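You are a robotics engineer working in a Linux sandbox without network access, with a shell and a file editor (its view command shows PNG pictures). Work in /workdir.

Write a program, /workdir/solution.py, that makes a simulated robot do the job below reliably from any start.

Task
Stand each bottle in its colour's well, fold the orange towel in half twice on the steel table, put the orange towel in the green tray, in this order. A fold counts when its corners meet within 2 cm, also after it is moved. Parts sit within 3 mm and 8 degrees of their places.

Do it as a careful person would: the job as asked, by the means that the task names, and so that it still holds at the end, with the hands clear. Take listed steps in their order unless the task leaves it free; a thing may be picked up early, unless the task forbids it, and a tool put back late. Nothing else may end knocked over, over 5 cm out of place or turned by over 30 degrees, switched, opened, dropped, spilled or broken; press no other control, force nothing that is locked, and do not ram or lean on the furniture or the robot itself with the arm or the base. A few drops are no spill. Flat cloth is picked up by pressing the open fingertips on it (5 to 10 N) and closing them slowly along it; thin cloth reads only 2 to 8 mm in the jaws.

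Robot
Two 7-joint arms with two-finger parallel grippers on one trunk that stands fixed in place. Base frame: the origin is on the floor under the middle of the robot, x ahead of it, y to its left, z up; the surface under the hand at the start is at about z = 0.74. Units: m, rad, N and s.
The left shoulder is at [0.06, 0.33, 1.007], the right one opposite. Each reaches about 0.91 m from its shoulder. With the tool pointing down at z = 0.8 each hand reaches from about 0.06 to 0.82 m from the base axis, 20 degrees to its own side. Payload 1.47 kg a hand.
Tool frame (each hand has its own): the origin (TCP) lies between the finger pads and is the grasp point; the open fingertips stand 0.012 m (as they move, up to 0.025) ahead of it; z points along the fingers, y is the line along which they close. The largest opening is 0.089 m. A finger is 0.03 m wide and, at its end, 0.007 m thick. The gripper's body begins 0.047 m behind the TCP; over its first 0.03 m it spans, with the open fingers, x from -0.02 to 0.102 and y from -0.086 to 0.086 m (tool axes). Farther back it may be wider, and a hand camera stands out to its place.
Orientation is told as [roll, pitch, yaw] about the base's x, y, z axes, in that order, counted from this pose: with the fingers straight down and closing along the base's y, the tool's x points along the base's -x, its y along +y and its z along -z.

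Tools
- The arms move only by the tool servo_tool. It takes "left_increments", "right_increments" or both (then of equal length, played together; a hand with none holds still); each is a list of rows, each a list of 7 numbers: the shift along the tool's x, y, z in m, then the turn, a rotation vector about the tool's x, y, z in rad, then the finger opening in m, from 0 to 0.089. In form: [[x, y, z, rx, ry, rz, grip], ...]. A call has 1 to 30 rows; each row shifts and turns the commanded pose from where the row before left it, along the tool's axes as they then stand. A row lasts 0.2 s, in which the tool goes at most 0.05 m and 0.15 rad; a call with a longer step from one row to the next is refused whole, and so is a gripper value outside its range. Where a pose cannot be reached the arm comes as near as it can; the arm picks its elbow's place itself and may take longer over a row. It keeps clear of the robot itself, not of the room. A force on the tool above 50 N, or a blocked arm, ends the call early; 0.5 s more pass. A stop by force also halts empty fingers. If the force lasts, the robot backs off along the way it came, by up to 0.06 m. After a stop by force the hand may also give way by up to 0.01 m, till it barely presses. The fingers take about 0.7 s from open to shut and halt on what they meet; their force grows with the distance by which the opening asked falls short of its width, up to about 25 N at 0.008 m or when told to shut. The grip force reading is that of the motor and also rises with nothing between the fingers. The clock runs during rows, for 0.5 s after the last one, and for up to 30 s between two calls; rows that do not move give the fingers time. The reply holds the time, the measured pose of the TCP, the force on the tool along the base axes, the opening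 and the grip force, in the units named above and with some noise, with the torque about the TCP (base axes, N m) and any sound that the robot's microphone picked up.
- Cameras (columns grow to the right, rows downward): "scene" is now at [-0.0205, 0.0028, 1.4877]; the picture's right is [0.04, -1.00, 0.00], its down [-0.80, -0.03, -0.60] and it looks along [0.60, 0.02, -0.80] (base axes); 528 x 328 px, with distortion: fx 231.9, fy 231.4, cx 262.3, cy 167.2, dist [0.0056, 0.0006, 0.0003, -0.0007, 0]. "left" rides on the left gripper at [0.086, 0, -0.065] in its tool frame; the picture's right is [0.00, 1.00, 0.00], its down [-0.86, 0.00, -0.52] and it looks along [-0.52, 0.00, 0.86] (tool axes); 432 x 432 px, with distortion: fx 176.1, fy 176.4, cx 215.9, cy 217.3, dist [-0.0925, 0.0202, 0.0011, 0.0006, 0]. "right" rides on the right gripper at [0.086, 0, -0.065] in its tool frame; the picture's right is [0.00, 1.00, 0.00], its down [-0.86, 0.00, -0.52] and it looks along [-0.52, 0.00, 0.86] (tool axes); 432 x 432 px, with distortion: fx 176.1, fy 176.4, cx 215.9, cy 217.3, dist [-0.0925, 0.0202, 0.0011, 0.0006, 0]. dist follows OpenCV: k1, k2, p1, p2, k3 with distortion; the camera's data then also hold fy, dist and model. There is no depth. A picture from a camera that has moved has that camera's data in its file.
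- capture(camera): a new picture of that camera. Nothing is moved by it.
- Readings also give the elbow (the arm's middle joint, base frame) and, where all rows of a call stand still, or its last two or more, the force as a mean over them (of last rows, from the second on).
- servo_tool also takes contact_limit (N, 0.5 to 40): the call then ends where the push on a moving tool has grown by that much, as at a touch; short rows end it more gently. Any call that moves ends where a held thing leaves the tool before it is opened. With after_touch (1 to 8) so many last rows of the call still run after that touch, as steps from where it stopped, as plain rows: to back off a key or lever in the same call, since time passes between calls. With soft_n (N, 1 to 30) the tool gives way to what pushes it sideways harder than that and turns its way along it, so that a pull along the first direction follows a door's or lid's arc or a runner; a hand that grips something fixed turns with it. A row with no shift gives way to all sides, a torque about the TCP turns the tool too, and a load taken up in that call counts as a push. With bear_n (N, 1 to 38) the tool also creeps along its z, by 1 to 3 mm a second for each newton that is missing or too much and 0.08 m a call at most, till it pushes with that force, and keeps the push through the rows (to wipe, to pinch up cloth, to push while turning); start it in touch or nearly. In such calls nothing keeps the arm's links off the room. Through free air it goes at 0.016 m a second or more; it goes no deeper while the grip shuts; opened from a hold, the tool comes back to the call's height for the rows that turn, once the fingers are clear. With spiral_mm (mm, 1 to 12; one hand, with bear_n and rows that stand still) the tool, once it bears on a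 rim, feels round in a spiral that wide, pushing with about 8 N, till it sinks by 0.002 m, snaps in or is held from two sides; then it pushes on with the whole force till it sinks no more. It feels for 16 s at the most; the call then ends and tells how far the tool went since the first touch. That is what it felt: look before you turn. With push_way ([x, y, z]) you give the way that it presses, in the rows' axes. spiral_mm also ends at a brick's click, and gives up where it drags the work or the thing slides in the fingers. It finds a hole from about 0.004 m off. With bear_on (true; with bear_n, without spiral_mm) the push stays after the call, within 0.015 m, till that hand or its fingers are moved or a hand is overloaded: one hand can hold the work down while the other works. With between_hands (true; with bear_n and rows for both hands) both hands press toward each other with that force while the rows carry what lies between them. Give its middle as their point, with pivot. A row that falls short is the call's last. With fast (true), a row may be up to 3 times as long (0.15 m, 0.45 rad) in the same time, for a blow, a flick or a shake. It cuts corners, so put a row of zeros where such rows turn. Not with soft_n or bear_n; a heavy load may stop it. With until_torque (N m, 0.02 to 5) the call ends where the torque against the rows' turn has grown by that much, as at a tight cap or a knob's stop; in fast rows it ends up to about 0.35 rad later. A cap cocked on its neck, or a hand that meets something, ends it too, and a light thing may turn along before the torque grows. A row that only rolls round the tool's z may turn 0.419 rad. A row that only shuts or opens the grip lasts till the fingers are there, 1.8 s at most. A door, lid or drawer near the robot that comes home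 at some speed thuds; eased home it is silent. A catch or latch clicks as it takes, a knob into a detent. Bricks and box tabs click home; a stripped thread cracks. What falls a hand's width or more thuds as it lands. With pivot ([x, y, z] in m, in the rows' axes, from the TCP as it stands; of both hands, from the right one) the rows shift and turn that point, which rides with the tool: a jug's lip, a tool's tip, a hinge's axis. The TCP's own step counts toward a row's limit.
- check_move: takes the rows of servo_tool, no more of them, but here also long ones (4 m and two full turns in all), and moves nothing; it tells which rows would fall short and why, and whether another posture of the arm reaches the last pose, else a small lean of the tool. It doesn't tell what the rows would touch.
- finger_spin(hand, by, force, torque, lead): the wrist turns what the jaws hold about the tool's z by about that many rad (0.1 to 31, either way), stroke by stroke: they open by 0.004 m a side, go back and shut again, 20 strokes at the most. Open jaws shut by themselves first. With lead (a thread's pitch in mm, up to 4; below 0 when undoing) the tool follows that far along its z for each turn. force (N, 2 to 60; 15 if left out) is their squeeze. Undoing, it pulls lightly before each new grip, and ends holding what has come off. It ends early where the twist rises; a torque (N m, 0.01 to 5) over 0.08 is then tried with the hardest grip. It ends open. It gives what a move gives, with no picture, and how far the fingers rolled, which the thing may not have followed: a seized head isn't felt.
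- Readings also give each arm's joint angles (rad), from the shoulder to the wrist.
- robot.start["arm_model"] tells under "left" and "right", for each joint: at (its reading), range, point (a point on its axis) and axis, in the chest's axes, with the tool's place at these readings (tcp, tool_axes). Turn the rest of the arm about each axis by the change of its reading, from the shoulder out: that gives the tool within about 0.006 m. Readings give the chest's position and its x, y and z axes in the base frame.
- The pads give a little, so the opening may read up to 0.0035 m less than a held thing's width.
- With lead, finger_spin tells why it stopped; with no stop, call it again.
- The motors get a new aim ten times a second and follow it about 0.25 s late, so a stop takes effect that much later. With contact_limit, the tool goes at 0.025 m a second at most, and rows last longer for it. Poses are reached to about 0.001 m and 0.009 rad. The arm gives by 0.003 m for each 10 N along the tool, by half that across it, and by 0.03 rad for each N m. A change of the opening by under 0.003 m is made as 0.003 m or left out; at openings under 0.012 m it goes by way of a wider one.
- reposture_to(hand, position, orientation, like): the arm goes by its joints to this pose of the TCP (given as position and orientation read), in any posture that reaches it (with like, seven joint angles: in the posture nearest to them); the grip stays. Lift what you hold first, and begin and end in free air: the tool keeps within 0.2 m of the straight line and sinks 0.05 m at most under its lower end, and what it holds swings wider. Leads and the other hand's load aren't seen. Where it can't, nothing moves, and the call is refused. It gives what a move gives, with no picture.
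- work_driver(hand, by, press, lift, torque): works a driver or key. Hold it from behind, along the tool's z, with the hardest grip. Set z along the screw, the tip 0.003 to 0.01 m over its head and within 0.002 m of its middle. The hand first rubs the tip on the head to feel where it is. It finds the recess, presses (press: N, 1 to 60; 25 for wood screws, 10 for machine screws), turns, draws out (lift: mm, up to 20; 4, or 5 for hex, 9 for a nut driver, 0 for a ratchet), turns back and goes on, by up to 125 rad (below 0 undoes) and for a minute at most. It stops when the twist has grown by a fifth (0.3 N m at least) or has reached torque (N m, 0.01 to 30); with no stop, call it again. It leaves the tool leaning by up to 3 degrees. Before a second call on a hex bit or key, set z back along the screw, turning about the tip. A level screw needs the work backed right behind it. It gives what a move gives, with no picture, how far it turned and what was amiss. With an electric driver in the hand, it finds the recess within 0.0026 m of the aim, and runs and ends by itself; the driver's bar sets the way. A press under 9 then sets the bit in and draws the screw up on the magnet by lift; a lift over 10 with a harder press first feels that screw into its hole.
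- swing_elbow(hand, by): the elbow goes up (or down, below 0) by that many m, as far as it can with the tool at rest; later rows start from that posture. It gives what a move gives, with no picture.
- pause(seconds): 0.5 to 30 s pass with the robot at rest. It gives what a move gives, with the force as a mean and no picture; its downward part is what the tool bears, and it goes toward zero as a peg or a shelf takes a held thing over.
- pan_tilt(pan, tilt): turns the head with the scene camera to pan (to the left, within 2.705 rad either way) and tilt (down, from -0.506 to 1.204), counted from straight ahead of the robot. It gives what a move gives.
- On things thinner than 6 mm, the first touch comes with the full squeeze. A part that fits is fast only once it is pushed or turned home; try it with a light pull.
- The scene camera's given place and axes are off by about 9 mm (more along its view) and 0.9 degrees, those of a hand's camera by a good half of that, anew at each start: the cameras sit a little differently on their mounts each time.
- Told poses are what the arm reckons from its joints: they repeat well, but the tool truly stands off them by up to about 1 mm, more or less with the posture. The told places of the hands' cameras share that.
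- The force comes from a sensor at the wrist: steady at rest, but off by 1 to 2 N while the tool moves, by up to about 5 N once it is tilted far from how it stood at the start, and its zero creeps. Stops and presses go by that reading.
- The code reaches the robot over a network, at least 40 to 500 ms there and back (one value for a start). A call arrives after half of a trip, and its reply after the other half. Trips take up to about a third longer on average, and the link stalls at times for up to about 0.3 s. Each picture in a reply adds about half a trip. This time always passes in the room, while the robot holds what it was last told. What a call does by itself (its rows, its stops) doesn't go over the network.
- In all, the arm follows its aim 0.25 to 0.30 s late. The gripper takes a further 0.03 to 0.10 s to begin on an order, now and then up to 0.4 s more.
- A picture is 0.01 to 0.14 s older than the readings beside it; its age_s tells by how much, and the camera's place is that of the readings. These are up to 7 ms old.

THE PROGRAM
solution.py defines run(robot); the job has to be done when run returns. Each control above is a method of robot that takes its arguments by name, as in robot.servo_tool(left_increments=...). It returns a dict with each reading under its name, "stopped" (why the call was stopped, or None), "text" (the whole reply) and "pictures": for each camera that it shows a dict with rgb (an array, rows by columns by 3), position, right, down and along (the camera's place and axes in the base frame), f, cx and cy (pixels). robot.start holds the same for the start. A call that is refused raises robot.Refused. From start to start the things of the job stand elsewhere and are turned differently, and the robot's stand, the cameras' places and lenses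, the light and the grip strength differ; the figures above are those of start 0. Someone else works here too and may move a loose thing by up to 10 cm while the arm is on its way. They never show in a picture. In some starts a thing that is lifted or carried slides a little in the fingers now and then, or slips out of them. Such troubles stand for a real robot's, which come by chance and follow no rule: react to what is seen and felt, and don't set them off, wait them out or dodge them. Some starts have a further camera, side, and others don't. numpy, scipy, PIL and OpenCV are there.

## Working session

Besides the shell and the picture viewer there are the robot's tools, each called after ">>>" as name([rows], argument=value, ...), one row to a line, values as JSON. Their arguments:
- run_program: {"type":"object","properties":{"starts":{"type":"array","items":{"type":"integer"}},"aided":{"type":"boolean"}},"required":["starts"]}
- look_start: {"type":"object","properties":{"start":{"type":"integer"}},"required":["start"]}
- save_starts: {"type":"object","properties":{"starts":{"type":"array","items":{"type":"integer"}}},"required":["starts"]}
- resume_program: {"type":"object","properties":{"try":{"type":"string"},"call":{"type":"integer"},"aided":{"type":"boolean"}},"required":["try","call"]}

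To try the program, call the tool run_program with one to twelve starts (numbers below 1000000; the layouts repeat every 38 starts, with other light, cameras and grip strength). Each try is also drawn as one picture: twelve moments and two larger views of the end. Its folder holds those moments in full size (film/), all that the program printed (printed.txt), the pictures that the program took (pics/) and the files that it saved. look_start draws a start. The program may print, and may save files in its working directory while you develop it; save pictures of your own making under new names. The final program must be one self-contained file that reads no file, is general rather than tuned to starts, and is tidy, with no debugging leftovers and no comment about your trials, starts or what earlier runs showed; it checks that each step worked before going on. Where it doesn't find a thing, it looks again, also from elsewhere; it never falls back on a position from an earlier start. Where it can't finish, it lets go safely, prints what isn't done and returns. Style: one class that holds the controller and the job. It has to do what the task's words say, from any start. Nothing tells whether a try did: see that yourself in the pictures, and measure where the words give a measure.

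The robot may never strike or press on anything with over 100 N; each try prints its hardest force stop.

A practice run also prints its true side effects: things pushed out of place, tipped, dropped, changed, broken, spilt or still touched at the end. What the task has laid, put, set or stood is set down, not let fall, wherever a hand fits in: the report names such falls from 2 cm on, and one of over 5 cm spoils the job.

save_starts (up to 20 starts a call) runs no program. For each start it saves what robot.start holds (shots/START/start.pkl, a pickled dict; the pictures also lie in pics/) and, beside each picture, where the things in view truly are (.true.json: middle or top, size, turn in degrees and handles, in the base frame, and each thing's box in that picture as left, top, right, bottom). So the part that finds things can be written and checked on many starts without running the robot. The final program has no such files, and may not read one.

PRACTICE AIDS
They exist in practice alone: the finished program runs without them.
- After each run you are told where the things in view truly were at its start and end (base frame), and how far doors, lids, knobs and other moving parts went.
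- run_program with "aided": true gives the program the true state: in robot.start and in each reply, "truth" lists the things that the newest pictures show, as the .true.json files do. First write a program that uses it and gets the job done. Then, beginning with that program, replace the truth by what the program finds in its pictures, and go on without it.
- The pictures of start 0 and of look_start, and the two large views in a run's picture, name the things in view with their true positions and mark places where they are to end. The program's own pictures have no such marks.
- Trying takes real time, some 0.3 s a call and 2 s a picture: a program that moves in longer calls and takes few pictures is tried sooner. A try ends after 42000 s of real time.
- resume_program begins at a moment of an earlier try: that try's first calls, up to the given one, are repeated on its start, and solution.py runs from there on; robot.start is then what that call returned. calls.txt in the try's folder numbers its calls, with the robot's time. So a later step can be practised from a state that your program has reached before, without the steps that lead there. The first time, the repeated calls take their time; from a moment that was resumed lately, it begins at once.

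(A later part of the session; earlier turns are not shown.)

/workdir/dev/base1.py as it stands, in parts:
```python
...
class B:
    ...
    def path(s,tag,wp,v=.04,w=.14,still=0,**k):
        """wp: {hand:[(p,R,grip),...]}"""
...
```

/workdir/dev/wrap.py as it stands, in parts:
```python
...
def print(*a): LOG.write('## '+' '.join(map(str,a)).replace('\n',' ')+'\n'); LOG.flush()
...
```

>>> run_program(starts=[119359,924837,194453,842516,86990,22707,367908,613660,701026,204743,492071,368414])

```text
start 119359: the program ran to its end; ended at 561 s after 283 calls; force stops 0; side effects: none; picture: runs/041_start119359/film.png
truly, at the start (base frame, m): red care bottle middle [0.506, 0.213, 0.784], turned -108.0 degrees; yellow care bottle middle [0.39, 0.247, 0.779], turned 179.0 degrees; blue care bottle middle [0.655, 0.364, 0.774], turned 48.0 degrees; green care bottle middle [0.507, 0.336, 0.787], turned -103.0 degrees; white care bottle middle [0.66, 0.244, 0.777], turned 155.0 degrees; purple care bottle middle [0.505, 0.413, 0.782], turned 170.0 degrees; pink care bottle middle [0.487, 0.523, 0.772], turned -61.0 degrees; orange towel middle [0.527, -0.058, 0.742], its own corners [[0.384, -0.275, 0.741], [0.661, -0.269, 0.752], [0.652, 0.148, 0.766], [0.386, 0.146, 0.741]], 97% lying open; steel table top [0.69, -0.05, 0.74], turned -90.0 degrees; tray top [0.636, -0.463, 0.744], turned -74.0 degrees; leaflet middle [0.847, -0.048, 0.873], turned -84.0 degrees
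truly, at the end (base frame, m): red care bottle middle [0.69, 0.114, 0.789], turned 177.0 degrees; yellow care bottle middle [0.689, 0.059, 0.784], turned 100.0 degrees; blue care bottle middle [0.689, 0.004, 0.779], turned 45.0 degrees; green care bottle middle [0.689, -0.051, 0.792], turned -178.0 degrees; white care bottle middle [0.69, -0.105, 0.782], turned 171.0 degrees; purple care bottle middle [0.689, -0.161, 0.787], turned 94.0 degrees; pink care bottle middle [0.689, -0.216, 0.777], turned -125.0 degrees; orange towel middle [0.627, -0.469, 0.749], its own corners [[0.508, -0.448, 0.75], [0.508, -0.445, 0.748], [0.508, -0.451, 0.746], [0.514, -0.446, 0.745]], 27% lying open; steel table top [0.69, -0.05, 0.74], turned -90.0 degrees; tray top [0.636, -0.463, 0.744], turned -74.0 degrees; green tray middle [0.636, -0.463, 0.755], turned -74.0 degrees

start 924837: the program ran to its end; ended at 553 s after 296 calls; force stops 0; side effects: none; picture: runs/041_start924837/film.png
truly, at the start (base frame, m): red care bottle middle [0.489, 0.434, 0.784], turned 86.0 degrees; yellow care bottle middle [0.716, 0.27, 0.779], turned -8.0 degrees; blue care bottle middle [0.466, 0.249, 0.774], turned -179.0 degrees; green care bottle middle [0.597, 0.204, 0.787], turned -75.0 degrees; white care bottle middle [0.746, 0.362, 0.777], turned 166.0 degrees; purple care bottle middle [0.663, 0.186, 0.782], turned 162.0 degrees; pink care bottle middle [0.599, 0.38, 0.772], turned -18.0 degrees; orange towel middle [0.602, -0.031, 0.741], its own corners [[0.46, -0.249, 0.741], [0.74, -0.244, 0.741], [0.734, 0.178, 0.741], [0.46, 0.174, 0.741]], 100% lying open; steel table top [0.79, -0.05, 0.74], turned -90.0 degrees; tray top [0.615, -0.443, 0.744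], turned -101.0 degrees
truly, at the end (base frame, m): red care bottle middle [0.79, 0.115, 0.789], turned 11.0 degrees; yellow care bottle middle [0.79, 0.06, 0.784], turned -68.0 degrees; blue care bottle middle [0.79, 0.005, 0.779], turned 166.0 degrees; green care bottle middle [0.789, -0.05, 0.792], turned -105.0 degrees; white care bottle middle [0.789, -0.105, 0.782], turned 94.0 degrees; purple care bottle middle [0.79, -0.16, 0.787], turned -168.0 degrees; pink care bottle middle [0.789, -0.215, 0.777], turned -93.0 degrees; orange towel middle [0.608, -0.446, 0.75], its own corners [[0.514, -0.374, 0.75], [0.511, -0.373, 0.748], [0.511, -0.376, 0.747], [0.516, -0.378, 0.745]], 27% lying open; steel table top [0.79, -0.05, 0.74], turned -90.0 degrees; tray top [0.615, -0.443, 0.744], turned -101.0 degrees; green tray middle [0.615, -0.443, 0.755], turned -101.0 degrees

start 194453: the program ran to its end; ended at 701 s after 360 calls; force stops 0; side effects: none; picture: runs/041_start194453/film.png
truly, at the start (base frame, m): red care bottle middle [0.383, 0.25, 0.784], turned -118.0 degrees; yellow care bottle middle [0.453, 0.248, 0.779], turned 68.0 degrees; blue care bottle middle [0.342, 0.434, 0.774], turned 22.0 degrees; green care bottle middle [0.572, 0.346, 0.787], turned -92.0 degrees; white care bottle middle [0.618, 0.255, 0.777], turned -117.0 degrees; purple care bottle middle [0.515, 0.266, 0.782], turned 168.0 degrees; pink care bottle middle [0.497, 0.452, 0.772], turned 128.0 degrees; orange towel middle [0.501, -0.027, 0.741], its own corners [[0.369, -0.251, 0.741], [0.648, -0.233, 0.741], [0.627, 0.188, 0.741], [0.347, 0.171, 0.741]], 100% lying open; steel table top [0.69, -0.05, 0.74], turned -90.0 degrees;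 tray top [0.544, -0.403, 0.744], turned -97.0 degrees; green tray middle [0.544, -0.403, 0.755], turned -97.0 degrees
truly, at the end (base frame, m): red care bottle middle [0.689, 0.115, 0.789], turned 155.0 degrees; yellow care bottle middle [0.69, 0.06, 0.784], turned 102.0 degrees; blue care bottle middle [0.689, 0.005, 0.779], turned 22.0 degrees; green care bottle middle [0.689, -0.05, 0.792], turned -166.0 degrees; white care bottle middle [0.69, -0.105, 0.782], turned -117.0 degrees; purple care bottle middle [0.69, -0.16, 0.787], turned -117.0 degrees; pink care bottle middle [0.689, -0.215, 0.777], turned 85.0 degrees; orange towel middle [0.539, -0.408, 0.75], its own corners [[0.441, -0.341, 0.753], [0.442, -0.339, 0.749], [0.439, -0.338, 0.746], [0.446, -0.337, 0.745]], 27% lying open; steel table top [0.69, -0.05, 0.74], turned -90.0 degrees; tray top [0.544, -0.403, 0.744], turned -97.0 degrees; green tray middle [0.544, -0.403, 0.755], turned -97.0 degrees

start 842516: the program ran to its end; ended at 533 s after 265 calls; force stops 0; side effects: none; picture: runs/041_start842516/film.png
truly, at the start (base frame, m): red care bottle middle [0.689, 0.254, 0.784], turned -136.0 degrees; yellow care bottle middle [0.396, 0.423, 0.779], turned -174.0 degrees; blue care bottle middle [0.419, 0.227, 0.774], turned -59.0 degrees; green care bottle middle [0.584, 0.265, 0.787], turned -109.0 degrees; white care bottle middle [0.358, 0.342, 0.777], turned 100.0 degrees; purple care bottle middle [0.617, 0.362, 0.782], turned -99.0 degrees; pink care bottle middle [0.514, 0.228, 0.772], turned 125.0 degrees; orange towel middle [0.527, -0.062, 0.742], its own corners [[0.383, -0.277, 0.741], [0.659, -0.275, 0.746], [0.652, 0.141, 0.77], [0.389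, 0.145, 0.741]], 98% lying open; steel table top [0.69, -0.05, 0.74], turned -90.0 degrees; tray top [0.553, -0.396, 0.744], turned -94.0 degrees; green tray middle [0.553, -0.396, 0.755], turned -94.0 degrees
truly, at the end (base frame, m): red care bottle middle [0.69, 0.115, 0.789], turned 164.0 degrees; yellow care bottle middle [0.69, 0.06, 0.784], turned 81.0 degrees; blue care bottle middle [0.69, 0.005, 0.779], turned -44.0 degrees; green care bottle middle [0.689, -0.051, 0.792], turned 179.0 degrees; white care bottle middle [0.688, -0.105, 0.782], turned 85.0 degrees; purple care bottle middle [0.689, -0.16, 0.787], turned -144.0 degrees; pink care bottle middle [0.689, -0.214, 0.777], turned 81.0 degrees; orange towel middle [0.546, -0.397, 0.749], its own corners [[0.442, -0.335, 0.75], [0.442, -0.335, 0.748], [0.441, -0.34, 0.747], [0.447, -0.343, 0.745]], 26% lying open; steel table top [0.69, -0.05, 0.74], turned -90.0 degrees; tray top [0.553, -0.396, 0.744], turned -94.0 degrees; green tray middle [0.553, -0.396, 0.755], turned -94.0 degrees

start 86990: the program ran to its end; ended at 566 s after 293 calls; force stops 0; side effects: none; picture: runs/041_start86990/film.png
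truly, at the start (base frame, m): red care bottle middle [0.402, 0.22, 0.784], turned -123.0 degrees; yellow care bottle middle [0.582, 0.204, 0.779], turned 113.0 degrees; blue care bottle middle [0.432, 0.465, 0.774], turned -141.0 degrees; green care bottle middle [0.557, 0.276, 0.787], turned -109.0 degrees; white care bottle middle [0.354, 0.308, 0.777], turned 119.0 degrees; purple care bottle middle [0.603, 0.325, 0.782], turned 81.0 degrees; pink care bottle middle [0.532, 0.42, 0.772], turned -179.0 degrees; orange towel middle [0.548, -0.03, 0.747], its own corners [[0.419, -0.255, 0.741], [0.688, -0.236, 0.771], [0.673, 0.18, 0.76], [0.397, 0.166, 0.741]], 100% lying open; steel table top [0.69, -0.05, 0.74], turned -90.0 degrees; tray top [0.511, -0.453, 0.744], turned -86.0 degrees
truly, at the end (base frame, m): red care bottle middle [0.69, 0.114, 0.789], turned 162.0 degrees; yellow care bottle middle [0.69, 0.06, 0.784], turned 42.0 degrees; blue care bottle middle [0.689, 0.004, 0.779], turned -156.0 degrees; green care bottle middle [0.689, -0.05, 0.792], turned 127.0 degrees; white care bottle middle [0.689, -0.106, 0.782], turned 133.0 degrees; purple care bottle middle [0.689, -0.16, 0.787], turned 65.0 degrees; pink care bottle middle [0.689, -0.215, 0.777], turned 136.0 degrees; orange towel middle [0.505, -0.456, 0.75], its own corners [[0.395, -0.411, 0.752], [0.397, -0.409, 0.748], [0.393, -0.412, 0.746], [0.402, -0.418, 0.745]], 26% lying open; steel table top [0.69, -0.05, 0.74], turned -90.0 degrees; tray top [0.511, -0.453, 0.744], turned -86.0 degrees; green tray middle [0.511, -0.453, 0.755], turned -86.0 degrees

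start 22707: the program ran to its end; ended at 557 s after 252 calls; force stops 0; side effects: none; picture: runs/041_start22707/film.png
truly, at the start (base frame, m): red care bottle middle [0.376, 0.3, 0.784], turned 96.0 degrees; yellow care bottle middle [0.452, 0.319, 0.779], turned -176.0 degrees; blue care bottle middle [0.684, 0.331, 0.774], turned -141.0 degrees; green care bottle middle [0.586, 0.414, 0.787], turned -68.0 degrees; white care bottle middle [0.526, 0.424, 0.777], turned 71.0 degrees; purple care bottle middle [0.513, 0.353, 0.782], turned 37.0 degrees; pink care bottle middle [0.584, 0.518, 0.772], turned -38.0 degrees; orange towel middle [0.461, 0.063, 0.741], its own corners [[0.312, -0.151, 0.741], [0.592, -0.154, 0.741], [0.603, 0.268, 0.741], [0.323, 0.271, 0.741]], 100% lying open; steel table top [0.69, 0.05, 0.74], turned -90.0 degrees; tray top [0.497, -0.309, 0.744], turned -103.0 degrees; green tray middle [0.497, -0.309, 0.755], turned -103.0 degrees; leaflet middle [0.846, 0.02, 0.873], turned -81.0 degrees
truly, at the end (base frame, m): red care bottle middle [0.69, 0.214, 0.789], turned 5.0 degrees; yellow care bottle middle [0.689, 0.159, 0.784], turned 94.0 degrees; blue care bottle middle [0.689, 0.104, 0.779], turned -141.0 degrees; green care bottle middle [0.689, 0.049, 0.792], turned -173.0 degrees; white care bottle middle [0.689, -0.006, 0.782], turned 116.0 degrees; purple care bottle middle [0.688, -0.061, 0.787], turned -36.0 degrees; pink care bottle middle [0.689, -0.116, 0.777], turned -52.0 degrees; orange towel middle [0.486, -0.311, 0.749], its own corners [[0.397, -0.232, 0.749], [0.399, -0.229, 0.748], [0.394, -0.233, 0.745], [0.401, -0.231, 0.745]], 27% lying open; steel table top [0.69, 0.05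, 0.74], turned -90.0 degrees; tray top [0.497, -0.309, 0.744], turned -103.0 degrees; green tray middle [0.497, -0.309, 0.755], turned -103.0 degrees

start 367908: the program ran to its end; ended at 519 s after 251 calls; force stops 0; side effects: none; picture: runs/041_start367908/film.png
truly, at the start (base frame, m): red care bottle middle [0.499, 0.484, 0.784], turned 177.0 degrees; yellow care bottle middle [0.649, 0.479, 0.779], turned 1.0 degrees; blue care bottle middle [0.756, 0.344, 0.774], turned 35.0 degrees; green care bottle middle [0.417, 0.315, 0.787], turned -91.0 degrees; white care bottle middle [0.48, 0.295, 0.777], turned 5.0 degrees; purple care bottle middle [0.584, 0.582, 0.782], turned -77.0 degrees; pink care bottle middle [0.681, 0.373, 0.772], turned -162.0 degrees; orange towel middle [0.563, 0.051, 0.742], its own corners [[0.403, -0.153, 0.741], [0.682, -0.172, 0.741], [0.702, 0.246, 0.769], [0.439, 0.267, 0.741]], 100% lying open; steel table top [0.74, 0.05, 0.74], turned -90.0 degrees; tray top [0.625, -0.352, 0.744], turned -68.0 degrees
truly, at the end (base frame, m): red care bottle middle [0.74, 0.214, 0.789], turned 72.0 degrees; yellow care bottle middle [0.74, 0.16, 0.784], turned -89.0 degrees; blue care bottle middle [0.74, 0.104, 0.779], turned 20.0 degrees; green care bottle middle [0.74, 0.05, 0.792], turned -166.0 degrees; white care bottle middle [0.74, -0.005, 0.782], turned -99.0 degrees; purple care bottle middle [0.74, -0.06, 0.787], turned -166.0 degrees; pink care bottle middle [0.74, -0.115, 0.777], turned 167.0 degrees; orange towel middle [0.622, -0.353, 0.749], its own corners [[0.502, -0.349, 0.749], [0.502, -0.345, 0.748], [0.502, -0.346, 0.746], [0.508, -0.341, 0.745]], 27% lying open; tray top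 [0.625, -0.352, 0.744], turned -68.0 degrees

start 613660: the program ran to its end; ended at 500 s after 262 calls; force stops 0; side effects: none; picture: runs/041_start613660/film.png
truly, at the start (base frame, m): red care bottle middle [0.411, 0.267, 0.784], turned -88.0 degrees; yellow care bottle middle [0.621, 0.351, 0.779], turned 149.0 degrees; blue care bottle middle [0.441, 0.523, 0.774], turned 21.0 degrees; green care bottle middle [0.546, 0.337, 0.787], turned -125.0 degrees; white care bottle middle [0.703, 0.375, 0.777], turned -177.0 degrees; purple care bottle middle [0.587, 0.259, 0.782], turned -98.0 degrees; pink care bottle middle [0.679, 0.301, 0.772], turned -65.0 degrees; orange towel middle [0.521, -0.06, 0.741], its own corners [[0.375, -0.276, 0.741], [0.655, -0.275, 0.741], [0.66, 0.147, 0.741], [0.38, 0.147, 0.741]], 100% lying open; steel table top [0.74, -0.05, 0.74], turned -90.0 degrees; tray top [0.562, -0.415, 0.744], turned -82.0 degrees
truly, at the end (base frame, m): red care bottle middle [0.74, 0.115, 0.789], turned -148.0 degrees; yellow care bottle middle [0.74, 0.06, 0.784], turned 74.0 degrees; blue care bottle middle [0.74, 0.005, 0.779], turned -10.0 degrees; green care bottle middle [0.739, -0.049, 0.792], turned 176.0 degrees; white care bottle middle [0.74, -0.105, 0.782], turned 138.0 degrees; purple care bottle middle [0.739, -0.159, 0.787], turned -68.0 degrees; pink care bottle middle [0.739, -0.214, 0.777], turned -171.0 degrees; orange towel middle [0.56, -0.417, 0.75], its own corners [[0.445, -0.384, 0.75], [0.443, -0.38, 0.748], [0.444, -0.384, 0.747], [0.452, -0.382, 0.745]], 27% lying open; steel table top [0.74, -0.05, 0.74], turned -90.0 degrees; tray top [0.562, -0.415, 0.744], turned -82.0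 degrees; green tray middle [0.562, -0.415, 0.755], turned -82.0 degrees

start 701026: the program ran to its end; ended at 709 s after 370 calls; force stops 0; side effects: none; picture: runs/041_start701026/film.png
truly, at the start (base frame, m): red care bottle middle [0.516, 0.576, 0.784], turned 109.0 degrees; yellow care bottle middle [0.365, 0.363, 0.779], turned 90.0 degrees; blue care bottle middle [0.608, 0.481, 0.774], turned 83.0 degrees; green care bottle middle [0.581, 0.343, 0.787], turned -121.0 degrees; white care bottle middle [0.385, 0.492, 0.777], turned -106.0 degrees; purple care bottle middle [0.407, 0.311, 0.782], turned -130.0 degrees; pink care bottle middle [0.547, 0.421, 0.772], turned -123.0 degrees; orange towel middle [0.515, 0.014, 0.741], its own corners [[0.369, -0.202, 0.741], [0.648, -0.199, 0.741], [0.654, 0.216, 0.746], [0.375, 0.221, 0.741]], 100% lying open; steel table top [0.69, 0.0, 0.74], turned -90.0 degrees; tray top [0.576, -0.376, 0.744], turned -68.0 degrees
truly, at the end (base frame, m): red care bottle middle [0.689, 0.164, 0.789], turned -11.0 degrees; yellow care bottle middle [0.689, 0.109, 0.784], turned 0.0 degrees; blue care bottle middle [0.688, 0.055, 0.779], turned -99.0 degrees; green care bottle middle [0.688, -0.001, 0.792], turned 164.0 degrees; white care bottle middle [0.689, -0.054, 0.782], turned -153.0 degrees; purple care bottle middle [0.689, -0.111, 0.787], turned 170.0 degrees; pink care bottle middle [0.69, -0.166, 0.777], turned -165.0 degrees; orange towel middle [0.57, -0.377, 0.75], its own corners [[0.45, -0.373, 0.751], [0.45, -0.371, 0.748], [0.451, -0.375, 0.747], [0.458, -0.375, 0.745]], 27% lying open; steel table top [0.69, 0.0, 0.74], turned -90.0 degrees; tray top [0.576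, -0.376, 0.744], turned -68.0 degrees; green tray middle [0.576, -0.376, 0.755], turned -68.0 degrees

start 204743: the program ran to its end; ended at 559 s after 254 calls; force stops 0; side effects: none; picture: runs/041_start204743/film.png
truly, at the start (base frame, m): red care bottle middle [0.381, 0.258, 0.784], turned -137.0 degrees; yellow care bottle middle [0.709, 0.294, 0.779], turned 113.0 degrees; blue care bottle middle [0.362, 0.386, 0.774], turned -8.0 degrees; green care bottle middle [0.568, 0.355, 0.787], turned -85.0 degrees; white care bottle middle [0.505, 0.244, 0.777], turned -11.0 degrees; purple care bottle middle [0.431, 0.384, 0.782], turned -92.0 degrees; pink care bottle middle [0.626, 0.334, 0.772], turned -13.0 degrees; orange towel middle [0.505, -0.056, 0.741], its own corners [[0.354, -0.269, 0.741], [0.634, -0.275, 0.741], [0.649, 0.147, 0.741], [0.369, 0.154, 0.741]], 100% lying open; steel table top [0.69, -0.05, 0.74], turned -90.0 degrees; tray top [0.587, -0.469, 0.744], turned -102.0 degrees; leaflet middle [0.822, -0.056, 0.873], turned -90.0 degrees
truly, at the end (base frame, m): red care bottle middle [0.69, 0.115, 0.789], turned 147.0 degrees; yellow care bottle middle [0.69, 0.06, 0.784], turned 53.0 degrees; blue care bottle middle [0.69, 0.004, 0.779], turned -8.0 degrees; green care bottle middle [0.689, -0.05, 0.792], turned -160.0 degrees; white care bottle middle [0.689, -0.106, 0.782], turned -56.0 degrees; purple care bottle middle [0.689, -0.16, 0.787], turned 178.0 degrees; pink care bottle middle [0.69, -0.216, 0.777], turned 92.0 degrees; orange towel middle [0.582, -0.473, 0.749], its own corners [[0.487, -0.399, 0.749], [0.488, -0.397, 0.748], [0.486, -0.399, 0.747], [0.492, -0.403, 0.745]],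 27% lying open; steel table top [0.69, -0.05, 0.74], turned -90.0 degrees; tray top [0.587, -0.469, 0.744], turned -102.0 degrees; green tray middle [0.587, -0.469, 0.755], turned -102.0 degrees

start 492071: the program ran to its end; ended at 594 s after 281 calls; force stops 0; side effects: none; picture: runs/041_start492071/film.png
truly, at the start (base frame, m): red care bottle middle [0.638, 0.367, 0.784], turned 9.0 degrees; yellow care bottle middle [0.438, 0.195, 0.779], turned -170.0 degrees; blue care bottle middle [0.705, 0.255, 0.774], turned -82.0 degrees; green care bottle middle [0.6, 0.315, 0.787], turned -98.0 degrees; white care bottle middle [0.512, 0.219, 0.777], turned -95.0 degrees; purple care bottle middle [0.539, 0.533, 0.782], turned 108.0 degrees; pink care bottle middle [0.444, 0.269, 0.772], turned -140.0 degrees; orange towel middle [0.538, -0.044, 0.741], its own corners [[0.39, -0.259, 0.741], [0.67, -0.261, 0.741], [0.679, 0.162, 0.741], [0.399, 0.164, 0.741]], 100% lying open; steel table top [0.74, -0.05, 0.74], turned -90.0 degrees; tray top [0.645, -0.456, 0.744], turned -94.0 degrees
truly, at the end (base frame, m): red care bottle middle [0.74, 0.115, 0.789], turned -81.0 degrees; yellow care bottle middle [0.739, 0.06, 0.784], turned 130.0 degrees; blue care bottle middle [0.739, 0.005, 0.779], turned -83.0 degrees; green care bottle middle [0.738, -0.05, 0.792], turned -158.0 degrees; white care bottle middle [0.74, -0.105, 0.782], turned -125.0 degrees; purple care bottle middle [0.739, -0.161, 0.787], turned 98.0 degrees; pink care bottle middle [0.739, -0.215, 0.777], turned -125.0 degrees; orange towel middle [0.638, -0.459, 0.75], its own corners [[0.537, -0.398, 0.751], [0.537, -0.396, 0.748], [0.534, -0.398,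 0.747], [0.54, -0.402, 0.745]], 26% lying open; steel table top [0.74, -0.05, 0.74], turned -90.0 degrees; tray top [0.645, -0.456, 0.744], turned -94.0 degrees; green tray middle [0.645, -0.456, 0.755], turned -94.0 degrees

start 368414: the program ran to its end; ended at 571 s after 298 calls; force stops 0; side effects: none; picture: runs/041_start368414/film.png
truly, at the start (base frame, m): red care bottle middle [0.672, 0.308, 0.784], turned 9.0 degrees; yellow care bottle middle [0.452, 0.258, 0.779], turned -79.0 degrees; blue care bottle middle [0.461, 0.418, 0.774], turned -7.0 degrees; green care bottle middle [0.399, 0.262, 0.787], turned -108.0 degrees; white care bottle middle [0.67, 0.394, 0.777], turned 150.0 degrees; purple care bottle middle [0.554, 0.255, 0.782], turned 164.0 degrees; pink care bottle middle [0.562, 0.424, 0.772], turned 146.0 degrees; orange towel middle [0.552, 0.018, 0.741], its own corners [[0.408, -0.199, 0.741], [0.688, -0.196, 0.741], [0.689, 0.226, 0.741], [0.409, 0.223, 0.741]], 100% lying open; steel table top [0.74, 0.0, 0.74], turned -90.0 degrees; tray top [0.613, -0.395, 0.744], turned -94.0 degrees
truly, at the end (base frame, m): red care bottle middle [0.74, 0.165, 0.789], turned -66.0 degrees; yellow care bottle middle [0.739, 0.11, 0.784], turned -138.0 degrees; blue care bottle middle [0.74, 0.055, 0.779], turned -26.0 degrees; green care bottle middle [0.74, 0.0, 0.792], turned -94.0 degrees; white care bottle middle [0.739, -0.054, 0.782], turned 150.0 degrees; purple care bottle middle [0.739, -0.109, 0.787], turned -168.0 degrees; pink care bottle middle [0.74, -0.165, 0.777], turned -29.0 degrees; orange towel middle [0.609, -0.4, 0.75], its own corners [[0.507, -0.338, 0.753], [0.507, -0.338, 0.749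], [0.507, -0.34, 0.746], [0.513, -0.347, 0.745]], 26% lying open; steel table top [0.74, 0.0, 0.74], turned -90.0 degrees; tray top [0.613, -0.395, 0.744], turned -94.0 degrees; green tray middle [0.613, -0.395, 0.755], turned -94.0 degrees
```

```bash
cd /workdir; cmp solution.py solution_041.py && echo same; for d in runs/041*; do echo "$d: [$(cat $d/printed.txt | head -3)] $(ls $d | tr '\n' ' ')"; done
python3 - <<'E'
import numpy as np
R={
119359:((.69,-.05),[[0.69,0.114,0.789],[0.689,0.059,0.784],[0.689,0.004,0.779],[0.689,-0.051,0.792],[0.69,-0.105,0.782],[0.689,-0.161,0.787],[0.689,-0.216,0.777]],[[0.508,-0.448,0.75],[0.508,-0.445,0.748],[0.508,-0.451,0.746],[0.514,-0.446,0.745]],(0.627,-0.469),(0.636,-0.463,-74)),
924837:((.79,-.05),[[0.79,0.115,0.789],[0.79,0.06,0.784],[0.79,0.005,0.779],[0.789,-0.05,0.792],[0.789,-0.105,0.782],[0.79,-0.16,0.787],[0.789,-0.215,0.777]],[[0.514,-0.374,0.75],[0.511,-0.373,0.748],[0.511,-0.376,0.747],[0.516,-0.378,0.745]],(0.608,-0.446),(0.615,-0.443,-101)),
194453:((.69,-.05),[[0.689,0.115,0.789],[0.69,0.06,0.784],[0.689,0.005,0.779],[0.689,-0.05,0.792],[0.69,-0.105,0.782],[0.69,-0.16,0.787],[0.689,-0.215,0.777]],[[0.441,-0.341,0.753],[0.442,-0.339,0.749],[0.439,-0.338,0.746],[0.446,-0.337,0.745]],(0.539,-0.408),(0.544,-0.403,-97)),
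842516:((.69,-.05),[[0.69,0.115,0.789],[0.69,0.06,0.784],[0.69,0.005,0.779],[0.689,-0.051,0.792],[0.688,-0.105,0.782],[0.689,-0.16,0.787],[0.689,-0.214,0.777]],[[0.442,-0.335,0.75],[0.442,-0.335,0.748],[0.441,-0.34,0.747],[0.447,-0.343,0.745]],(0.546,-0.397),(0.553,-0.396,-94)),
86990:((.69,-.05),[[0.69,0.114,0.789],[0.69,0.06,0.784],[0.689,0.004,0.779],[0.689,-0.05,0.792],[0.689,-0.106,0.782],[0.689,-0.16,0.787],[0.689,-0.215,0.777]],[[0.395,-0.411,0.752],[0.397,-0.409,0.748],[0.393,-0.412,0.746],[0.402,-0.418,0.745]],(0.505,-0.456),(0.511,-0.453,-86)),
22707:((.69,.05),[[0.69,0.214,0.789],[0.689,0.159,0.784],[0.689,0.104,0.779],[0.689,0.049,0.792],[0.689,-0.006,0.782],[0.688,-0.061,0.787],[0.689,-0.116,0.777]],[[0.397,-0.232,0.749],[0.399,-0.229,0.748],[0.394,-0.233,0.745],[0.401,-0.231,0.745]],(0.486,-0.311),(0.497,-0.309,-103)),
367908:((.74,.05),[[0.74,0.214,0.789],[0.74,0.16,0.784],[0.74,0.104,0.779],[0.74,0.05,0.792],[0.74,-0.005,0.782],[0.74,-0.06,0.787],[0.74,-0.115,0.777]],[[0.502,-0.349,0.749],[0.502,-0.345,0.748],[0.502,-0.346,0.746],[0.508,-0.341,0.745]],(0.622,-0.353),(0.625,-0.352,-68)),
613660:((.74,-.05),[[0.74,0.115,0.789],[0.74,0.06,0.784],[0.74,0.005,0.779],[0.739,-0.049,0.792],[0.74,-0.105,0.782],[0.739,-0.159,0.787],[0.739,-0.214,0.777]],[[0.445,-0.384,0.75],[0.443,-0.38,0.748],[0.444,-0.384,0.747],[0.452,-0.382,0.745]],(0.56,-0.417),(0.562,-0.415,-82)),
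701026:((.69,0),[[0.689,0.164,0.789],[0.689,0.109,0.784],[0.688,0.055,0.779],[0.688,-0.001,0.792],[0.689,-0.054,0.782],[0.689,-0.111,0.787],[0.69,-0.166,0.777]],[[0.45,-0.373,0.751],[0.45,-0.371,0.748],[0.451,-0.375,0.747],[0.458,-0.375,0.745]],(0.57,-0.377),(0.576,-0.376,-68)),
204743:((.69,-.05),[[0.69,0.115,0.789],[0.69,0.06,0.784],[0.69,0.004,0.779],[0.689,-0.05,0.792],[0.689,-0.106,0.782],[0.689,-0.16,0.787],[0.69,-0.216,0.777]],[[0.487,-0.399,0.749],[0.488,-0.397,0.748],[0.486,-0.399,0.747],[0.492,-0.403,0.745]],(0.582,-0.473),(0.587,-0.469,-102)),
492071:((.74,-.05),[[0.74,0.115,0.789],[0.739,0.06,0.784],[0.739,0.005,0.779],[0.738,-0.05,0.792],[0.74,-0.105,0.782],[0.739,-0.161,0.787],[0.739,-0.215,0.777]],[[0.537,-0.398,0.751],[0.537,-0.396,0.748],[0.534,-0.398,0.747],[0.54,-0.402,0.745]],(0.638,-0.459),(0.645,-0.456,-94)),
368414:((.74,0),[[0.74,0.165,0.789],[0.739,0.11,0.784],[0.74,0.055,0.779],[0.74,0.0,0.792],[0.739,-0.054,0.782],[0.739,-0.109,0.787],[0.74,-0.165,0.777]],[[0.507,-0.338,0.753],[0.507,-0.338,0.749],[0.507,-0.34,0.746],[0.513,-0.347,0.745]],(0.609,-0.4),(0.613,-0.395,-94)),
}
Z=[.789,.784,.779,.792,.782,.787,.777]
for s,(t,B,C,m,tr) in R.items():
    W=np.array([[t[0],t[1]+(3-k)*.055,Z[k]] for k in range(7)]); C=np.array(C)
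    a=np.radians(tr[2]+90); u=np.array([np.cos(a),np.sin(a)]); v=np.array([-u[1],u[0]])
    o=(C[:,:2]-tr[:2])@np.array([u,v]).T
    print(s,'layout',s%38,'bottle max %.1f mm'%(1000*np.linalg.norm(np.array(B)-W,axis=1).max()),'corners %.0f mm'%(1000*np.linalg.norm(C[:,None]-C[None],axis=2).max()),'corner in tray',(1000*abs(o).max(0)).round(),'centre off %.0f'%(1000*np.linalg.norm(np.array(m)-tr[:2])))
E
```

```text
same
runs/041_start119359: [] calls.txt film film.png pics printed.txt solution.py 
runs/041_start194453: [] calls.txt film film.png pics printed.txt solution.py 
runs/041_start204743: [] calls.txt film film.png pics printed.txt solution.py 
runs/041_start22707: [] calls.txt film film.png pics printed.txt solution.py 
runs/041_start367908: [] calls.txt film film.png pics printed.txt solution.py 
runs/041_start368414: [] calls.txt film film.png pics printed.txt solution.py 
runs/041_start492071: [] calls.txt film film.png pics printed.txt solution.py 
runs/041_start613660: [] calls.txt film film.png pics printed.txt solution.py 
runs/041_start701026: [] calls.txt film film.png pics printed.txt solution.py 
runs/041_start842516: [] calls.txt film film.png pics printed.txt solution.py 
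runs/041_start86990: [] calls.txt film film.png pics printed.txt solution.py 
runs/041_start924837: [] calls.txt film film.png pics printed.txt solution.py 
119359 layout 1 bottle max 1.4 mm corners 8 mm corner in tray [120.  53.] centre off 11
924837 layout 31 bottle max 1.0 mm corners 8 mm corner in tray [115.  49.] centre off 8
194453 layout 7 bottle max 1.0 mm corners 10 mm corner in tray [112.  54.] centre off 7
842516 layout 18 bottle max 2.0 mm corners 11 mm corner in tray [116.  53.] centre off 7
86990 layout 8 bottle max 1.4 mm corners 12 mm corner in tray [115.  52.] centre off 7
22707 layout 21 bottle max 2.2 mm corners 7 mm corner in tray [117.  56.] centre off 11
367908 layout 30 bottle max 1.0 mm corners 11 mm corner in tray [113.  54.] centre off 3
613660 layout 36 bottle max 1.4 mm corners 10 mm corner in tray [113.  51.] centre off 3
701026 layout 2 bottle max 2.2 mm corners 10 mm corner in tray [116.  52.] centre off 6
204743 layout 37 bottle max 1.4 mm corners 8 mm corner in tray [113.  50.] centre off 6
492071 layout 9 bottle max 2.0 mm corners 8 mm corner in tray [115.  52.] centre off 8
368414 layout 4 bottle max 1.4 mm corners 13 mm corner in tray [110.  49.] centre off 6
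```

View /workdir/runs/041_start701026/film.png

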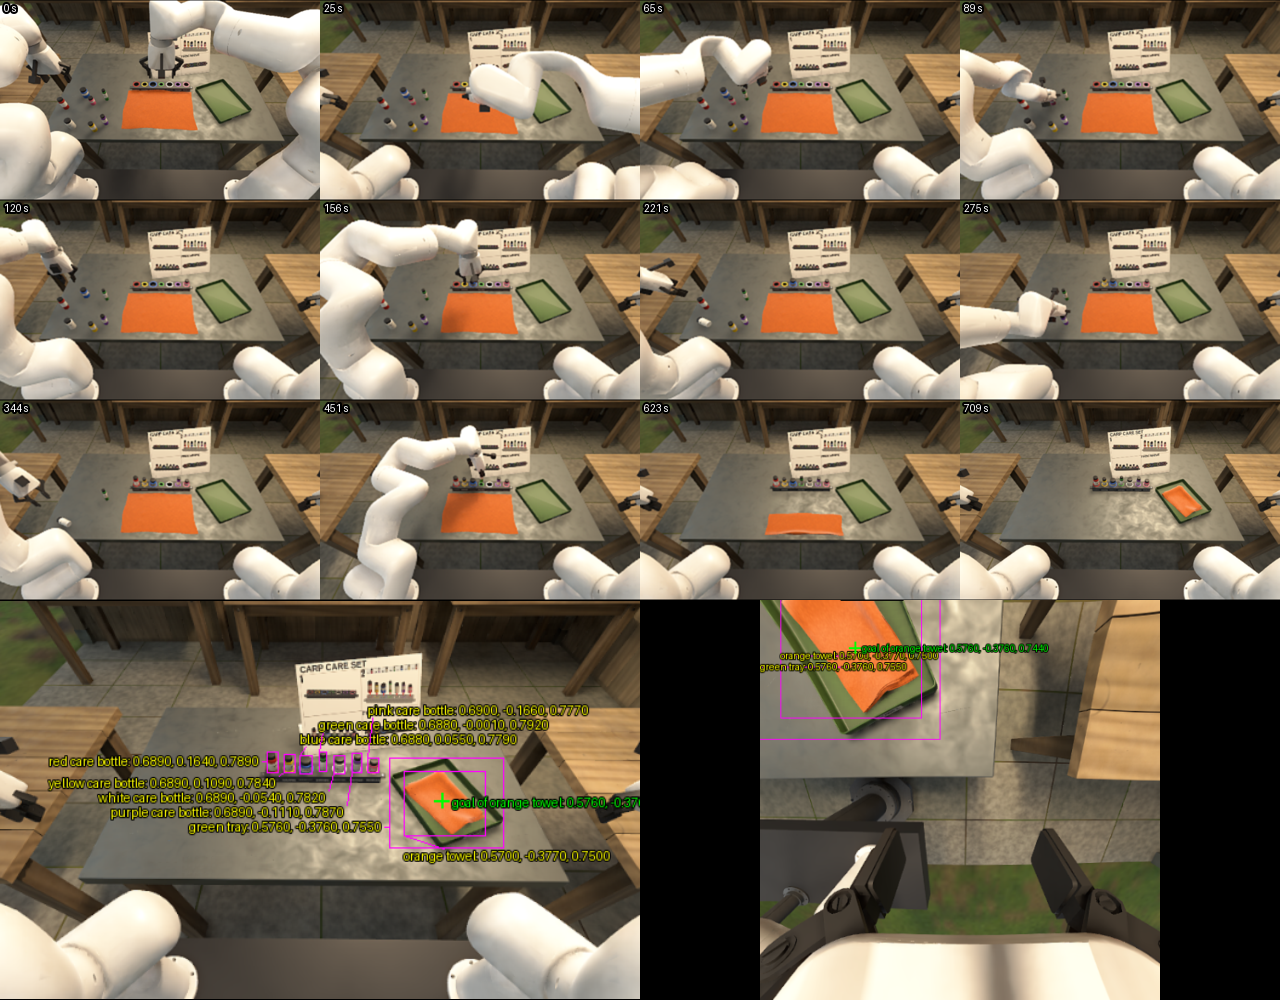

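```bash
cd /workdir; sed -n '1,3p;100,135p' runs/041_start701026/calls.txt | cut -c1-220; ls runs/041_start701026/pics | head -20; ls runs/041_start701026/film
```

```text
1 3.4 s reposture_to
2 3.5 s capture
3 7.7 s reposture_to
100 184.8 s reposture_to
101 185.8 s servo_tool
102 185.9 s capture
103 188.4 s reposture_to
104 189.7 s servo_tool
105 189.8 s capture
106 193.4 s servo_tool
107 195.2 s reposture_to
108 197.4 s servo_tool
109 197.5 s capture
110 198.9 s servo_tool
111 199.0 s capture
112 201.8 s servo_tool
113 204.4 s servo_tool
114 206.3 s servo_tool
115 207.5 s servo_tool
116 209.6 s reposture_to
117 213.2 s reposture_to
118 214.3 s servo_tool
119 214.4 s capture
120 217.6 s reposture_to
121 218.6 s servo_tool
122 218.7 s capture
123 221.1 s reposture_to
124 222.1 s servo_tool
125 222.2 s capture
126 224.8 s reposture_to
127 226.2 s servo_tool
128 226.3 s capture
129 234.7 s servo_tool
130 236.3 s reposture_to
131 237.8 s servo_tool
132 237.9 s capture
133 240.0 s servo_tool
134 240.1 s capture
135 242.9 s servo_tool
000_left.json
000_left.png
000_right.json
000_right.png
000_scene.json
000_scene.png
002_right.json
002_right.png
005_left.json
005_left.png
010_right.json
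010_right.png
021_right.json
021_right.png
024_right.json
024_right.png
026_right.json
026_right.png
029_right.json
029_right.png
00_0s.png
01_25s.png
02_65s.png
03_89s.png
04_120s.png
05_156s.png
06_221s.png
07_275s.png
08_344s.png
09_451s.png
10_623s.png
11_709s.png
```

```bash
cd /workdir; cat dev/pics.py; cat dev/un.py; cat runs/041_start701026/pics/$(ls runs/041_start701026/pics | grep json | sed -n 30p)
```

```text
import sys,glob,cv2,numpy as np
# pics.py RUN_START cols size n1 n2 ... | a-b
d=glob.glob('/workdir/runs/0%s_start%s/pics'%tuple(sys.argv[1].split('_')))[0]; cols,W=int(sys.argv[2]),int(sys.argv[3])
fs=sorted(glob.glob(d+'/*.png')); sel=[]
for a in sys.argv[4:]:
    lo,_,hi=a.partition('-'); sel+=[f for f in fs if int(lo)<=int(f.split('/')[-1][:3])<=int(hi or lo)]
ims=[]
for f in sel:
    im=cv2.resize(cv2.imread(f),(W,W),interpolation=cv2.INTER_CUBIC); cv2.putText(im,f.split('/')[-1][:5],(4,W-6),0,.6,(255,0,0),2); ims.append(im)
while len(ims)%cols: ims.append(ims[0]*0)
cv2.imwrite('/workdir/dev/a.png',np.vstack([np.hstack(ims[i:i+cols]) for i in range(0,len(ims),cols)]))
# load the pictures of an unaided run
import glob,json,os,numpy as np
exec(''.join(open(f).read() for f in sorted(glob.glob('/workdir/src/[a-g]_*.py'))))
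CA=np.array([[0,1,0],[-0.8572,0,-0.515],[-0.515,0,0.8572]]).T
def load(f,width=OPEN):
    j=json.load(open(f[:-3]+'json')); j['rgb']=cv2.imread(f)[...,::-1]
    A=np.array([j['right'],j['down'],j['along']]).T@CA.T
    v=new_view(j,f.split('_')[-1][:-4],(np.array(j['position'])-A@CAMERA,A),width); v.n=int(os.path.basename(f)[:3]); return v
def run_views(d):
    vs=[load(f) for f in sorted(glob.glob(d+'/pics/*.png')) if not os.path.basename(f).startswith('000')]
    for v in vs: balance(mounted(v,np.zeros(6)))
    i=next(i for i in range(2,len(vs)) if [v.hand for v in vs[i:i+8]]==['right']*4+['left']*4)
    rack,_=find_rack([vs[i-1]]); rack,m,s=calibrate(vs[i:i+8],rack,{h:np.zeros(6) for h in HANDS})
    for v in vs: mounted(v,m[v.hand])
    return vs,rack,m,s
{"position": [0.4256, 0.5207, 0.9864], "right": [0.5009, -0.8655, 0.0015], "down": [-0.8615, -0.4984, 0.0969], "along": [-0.083, -0.0498, -0.9953], "f": 176.1, "cx": 215.9, "cy": 217.3, "fy": 176.4, "dist": [-0.0925, 0.0202, 0.0011, 0.0006, 0], "model": "radial", "age_s": 0.12}
```

```bash
cd /workdir; python3 - <<'E'
import glob,re,os
for d in sorted(glob.glob('runs/041*')):
    L=[l.split() for l in open(d+'/calls.txt')]
    s=''.join({'reposture_to':'r','capture':'c','servo_tool':'s'}[l[3]] for l in L)
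    pics={int(os.path.basename(f)[:3]):f.split('_')[-1][0] for f in glob.glob(d+'/pics/*.png')}
    s=''.join(('L' if pics.get(i+1)=='l' else 'R') if ch=='c' else ch for i,ch in enumerate(s))
    sv=[(m.start()+1,m.end(),L[m.start()][1]) for m in re.finditer(r'(s?rsL){4,}',s)]
    print(d[9:],len(s),'surveys',sv)
E
```

```text
start119359 283 surveys []
start194453 359 surveys []
start204743 253 surveys []
start22707 252 surveys []
start367908 251 surveys []
start368414 297 surveys []
start492071 281 surveys []
start613660 262 surveys []
start701026 369 surveys []
start842516 265 surveys []
start86990 292 surveys []
start924837 296 surveys []
```

```bash
cd /workdir; python3 - <<'E'
import glob,re,os
for d in sorted(glob.glob('runs/041*')):
    L=[l.split() for l in open(d+'/calls.txt')]
    s=''.join({'reposture_to':'r','capture':'c','servo_tool':'s'}[l[3]] for l in L)
    pics=sorted((int(os.path.basename(f)[:3]),f.split('_')[-1][0]) for f in glob.glob(d+'/pics/*.png'))
    sv=[(int(L[m.start()][0]),int(L[m.end()-1][0]),L[m.start()][1]) for m in re.finditer(r'(s?rsc){4,}',s)]
    print(d[9:],len(s),s.count('c'),len(pics),'surveys',sv)
print(pics)
print([int(l[0]) for l in L if l[3]=='capture'])
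E
```

```text
start119359 283 51 54 surveys [(44, 59, '80.5'), (87, 102, '164.7')]
start194453 359 64 67 surveys [(35, 50, '64.9'), (114, 129, '215.3'), (173, 188, '325.7'), (233, 248, '435.5')]
start204743 253 44 48 surveys [(35, 50, '70.4')]
start22707 252 44 48 surveys [(26, 41, '58.1')]
start367908 251 44 48 surveys [(35, 50, '67.1')]
start368414 297 51 54 surveys [(35, 50, '62.5'), (58, 73, '97.2')]
start492071 281 50 53 surveys [(26, 37, '53.3'), (125, 140, '268.1')]
start613660 262 45 48 surveys [(26, 41, '52.7')]
start701026 369 69 72 surveys [(35, 50, '65.3'), (94, 109, '176.9'), (117, 132, '213.2'), (193, 214, '362.1')]
start842516 265 48 51 surveys [(6, 17, '11.1'), (44, 55, '75.8'), (187, 198, '380.6')]
start86990 292 52 55 surveys [(38, 53, '69.0'), (171, 186, '339.0')]
start924837 296 49 52 surveys [(35, 50, '62.8')]
[(0, 'l'), (0, 'r'), (0, 's'), (2, 'r'), (5, 'l'), (10, 'r'), (21, 'r'), (23, 'r'), (26, 'r'), (28, 'r'), (31, 'r'), (35, 'l'), (38, 'l'), (40, 'l'), (43, 'l'), (47, 'l'), (50, 'l'), (54, 'l'), (57, 'l'), (62, 'l'), (65, 'l'), (86, 'l'), (88, 'l'), (108, 'r'), (110, 'r'), (131, 'l'), (133, 'l'), (152, 'r'), (154, 'r'), (173, 'l'), (176, 'l'), (194, 'l'), (196, 'l'), (215, 'r'), (217, 'r'), (235, 'r'), (237, 'r'), (254, 'r'), (258, 'r'), (261, 'r'), (266, 'l'), (267, 'r'), (282, 'r'), (287, 'l'), (292, 'l'), (294, 'l'), (303, 'r'), (312, 'r'), (316, 'r'), (322, 'r'), (326, 'r'), (340, 'r')]
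[2, 4, 8, 17, 19, 21, 23, 25, 28, 30, 32, 34, 37, 40, 43, 46, 50, 52, 68, 70, 86, 88, 105, 107, 123, 125, 142, 144, 160, 162, 179, 181, 197, 199, 215, 218, 221, 226, 227, 241, 245, 250, 252, 260, 269, 272, 278, 282, 295]
```

```bash
cd /workdir; python3 - <<'E'
import glob,re,os,cv2,numpy as np
rows=[]
for st,calls in {119359:[(87,102)],194453:[(114,129),(173,188),(233,248)],368414:[(58,73)],492071:[(125,140)],701026:[(94,109),(117,132),(193,214)],842516:[(187,198)],86990:[(171,186)]}.items():
    d=f'runs/041_start{st}'
    L=[l.split() for l in open(d+'/calls.txt')]
    caps=[int(l[0]) for l in L if l[3]=='capture']
    fs=[f for f in sorted(glob.glob(d+'/pics/*.png')) if not os.path.basename(f).startswith('000')]
    for a,b in calls:
        idx=[i for i,c in enumerate(caps) if a<=c<=b]
        print(st,(a,b),''.join(l[3][0] for l in L if a-16<=int(l[0])<a), len(caps),len(fs))
        sel=[idx[0]-1]+idx[:4]
        ims=[]
        for i in sel:
            im=cv2.resize(cv2.imread(fs[i]),(300,300),interpolation=cv2.INTER_AREA); cv2.putText(im,f'{st} c{caps[i]}',(4,292),0,.55,(255,0,0),2); ims.append(im)
        rows.append(np.hstack(ims))
cv2.imwrite('dev/a.png',np.vstack(rows[:6])); cv2.imwrite('dev/b.png',np.vstack(rows[6:]))
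E
```

```text
119359 (87, 102) ssssssrscscssssr 51 51
194453 (114, 129) sssssrscscsssssr 64 64
194453 (173, 188) sssssrrscscssssr 64 64
194453 (233, 248) ssssrrscscsssssr 64 64
368414 (58, 73) scrscsrscscssssr 51 51
492071 (125, 140) ssssssrscscssssr 50 50
701026 (94, 109) ssssssrscscssssr 69 69
701026 (117, 132) scrscsrscscssssr 69 69
701026 (193, 214) sssssssrscsssssr 69 69
842516 (187, 198) csssssrssssssssr 48 48
86990 (171, 186) ssssssrscscssssr 52 52
```

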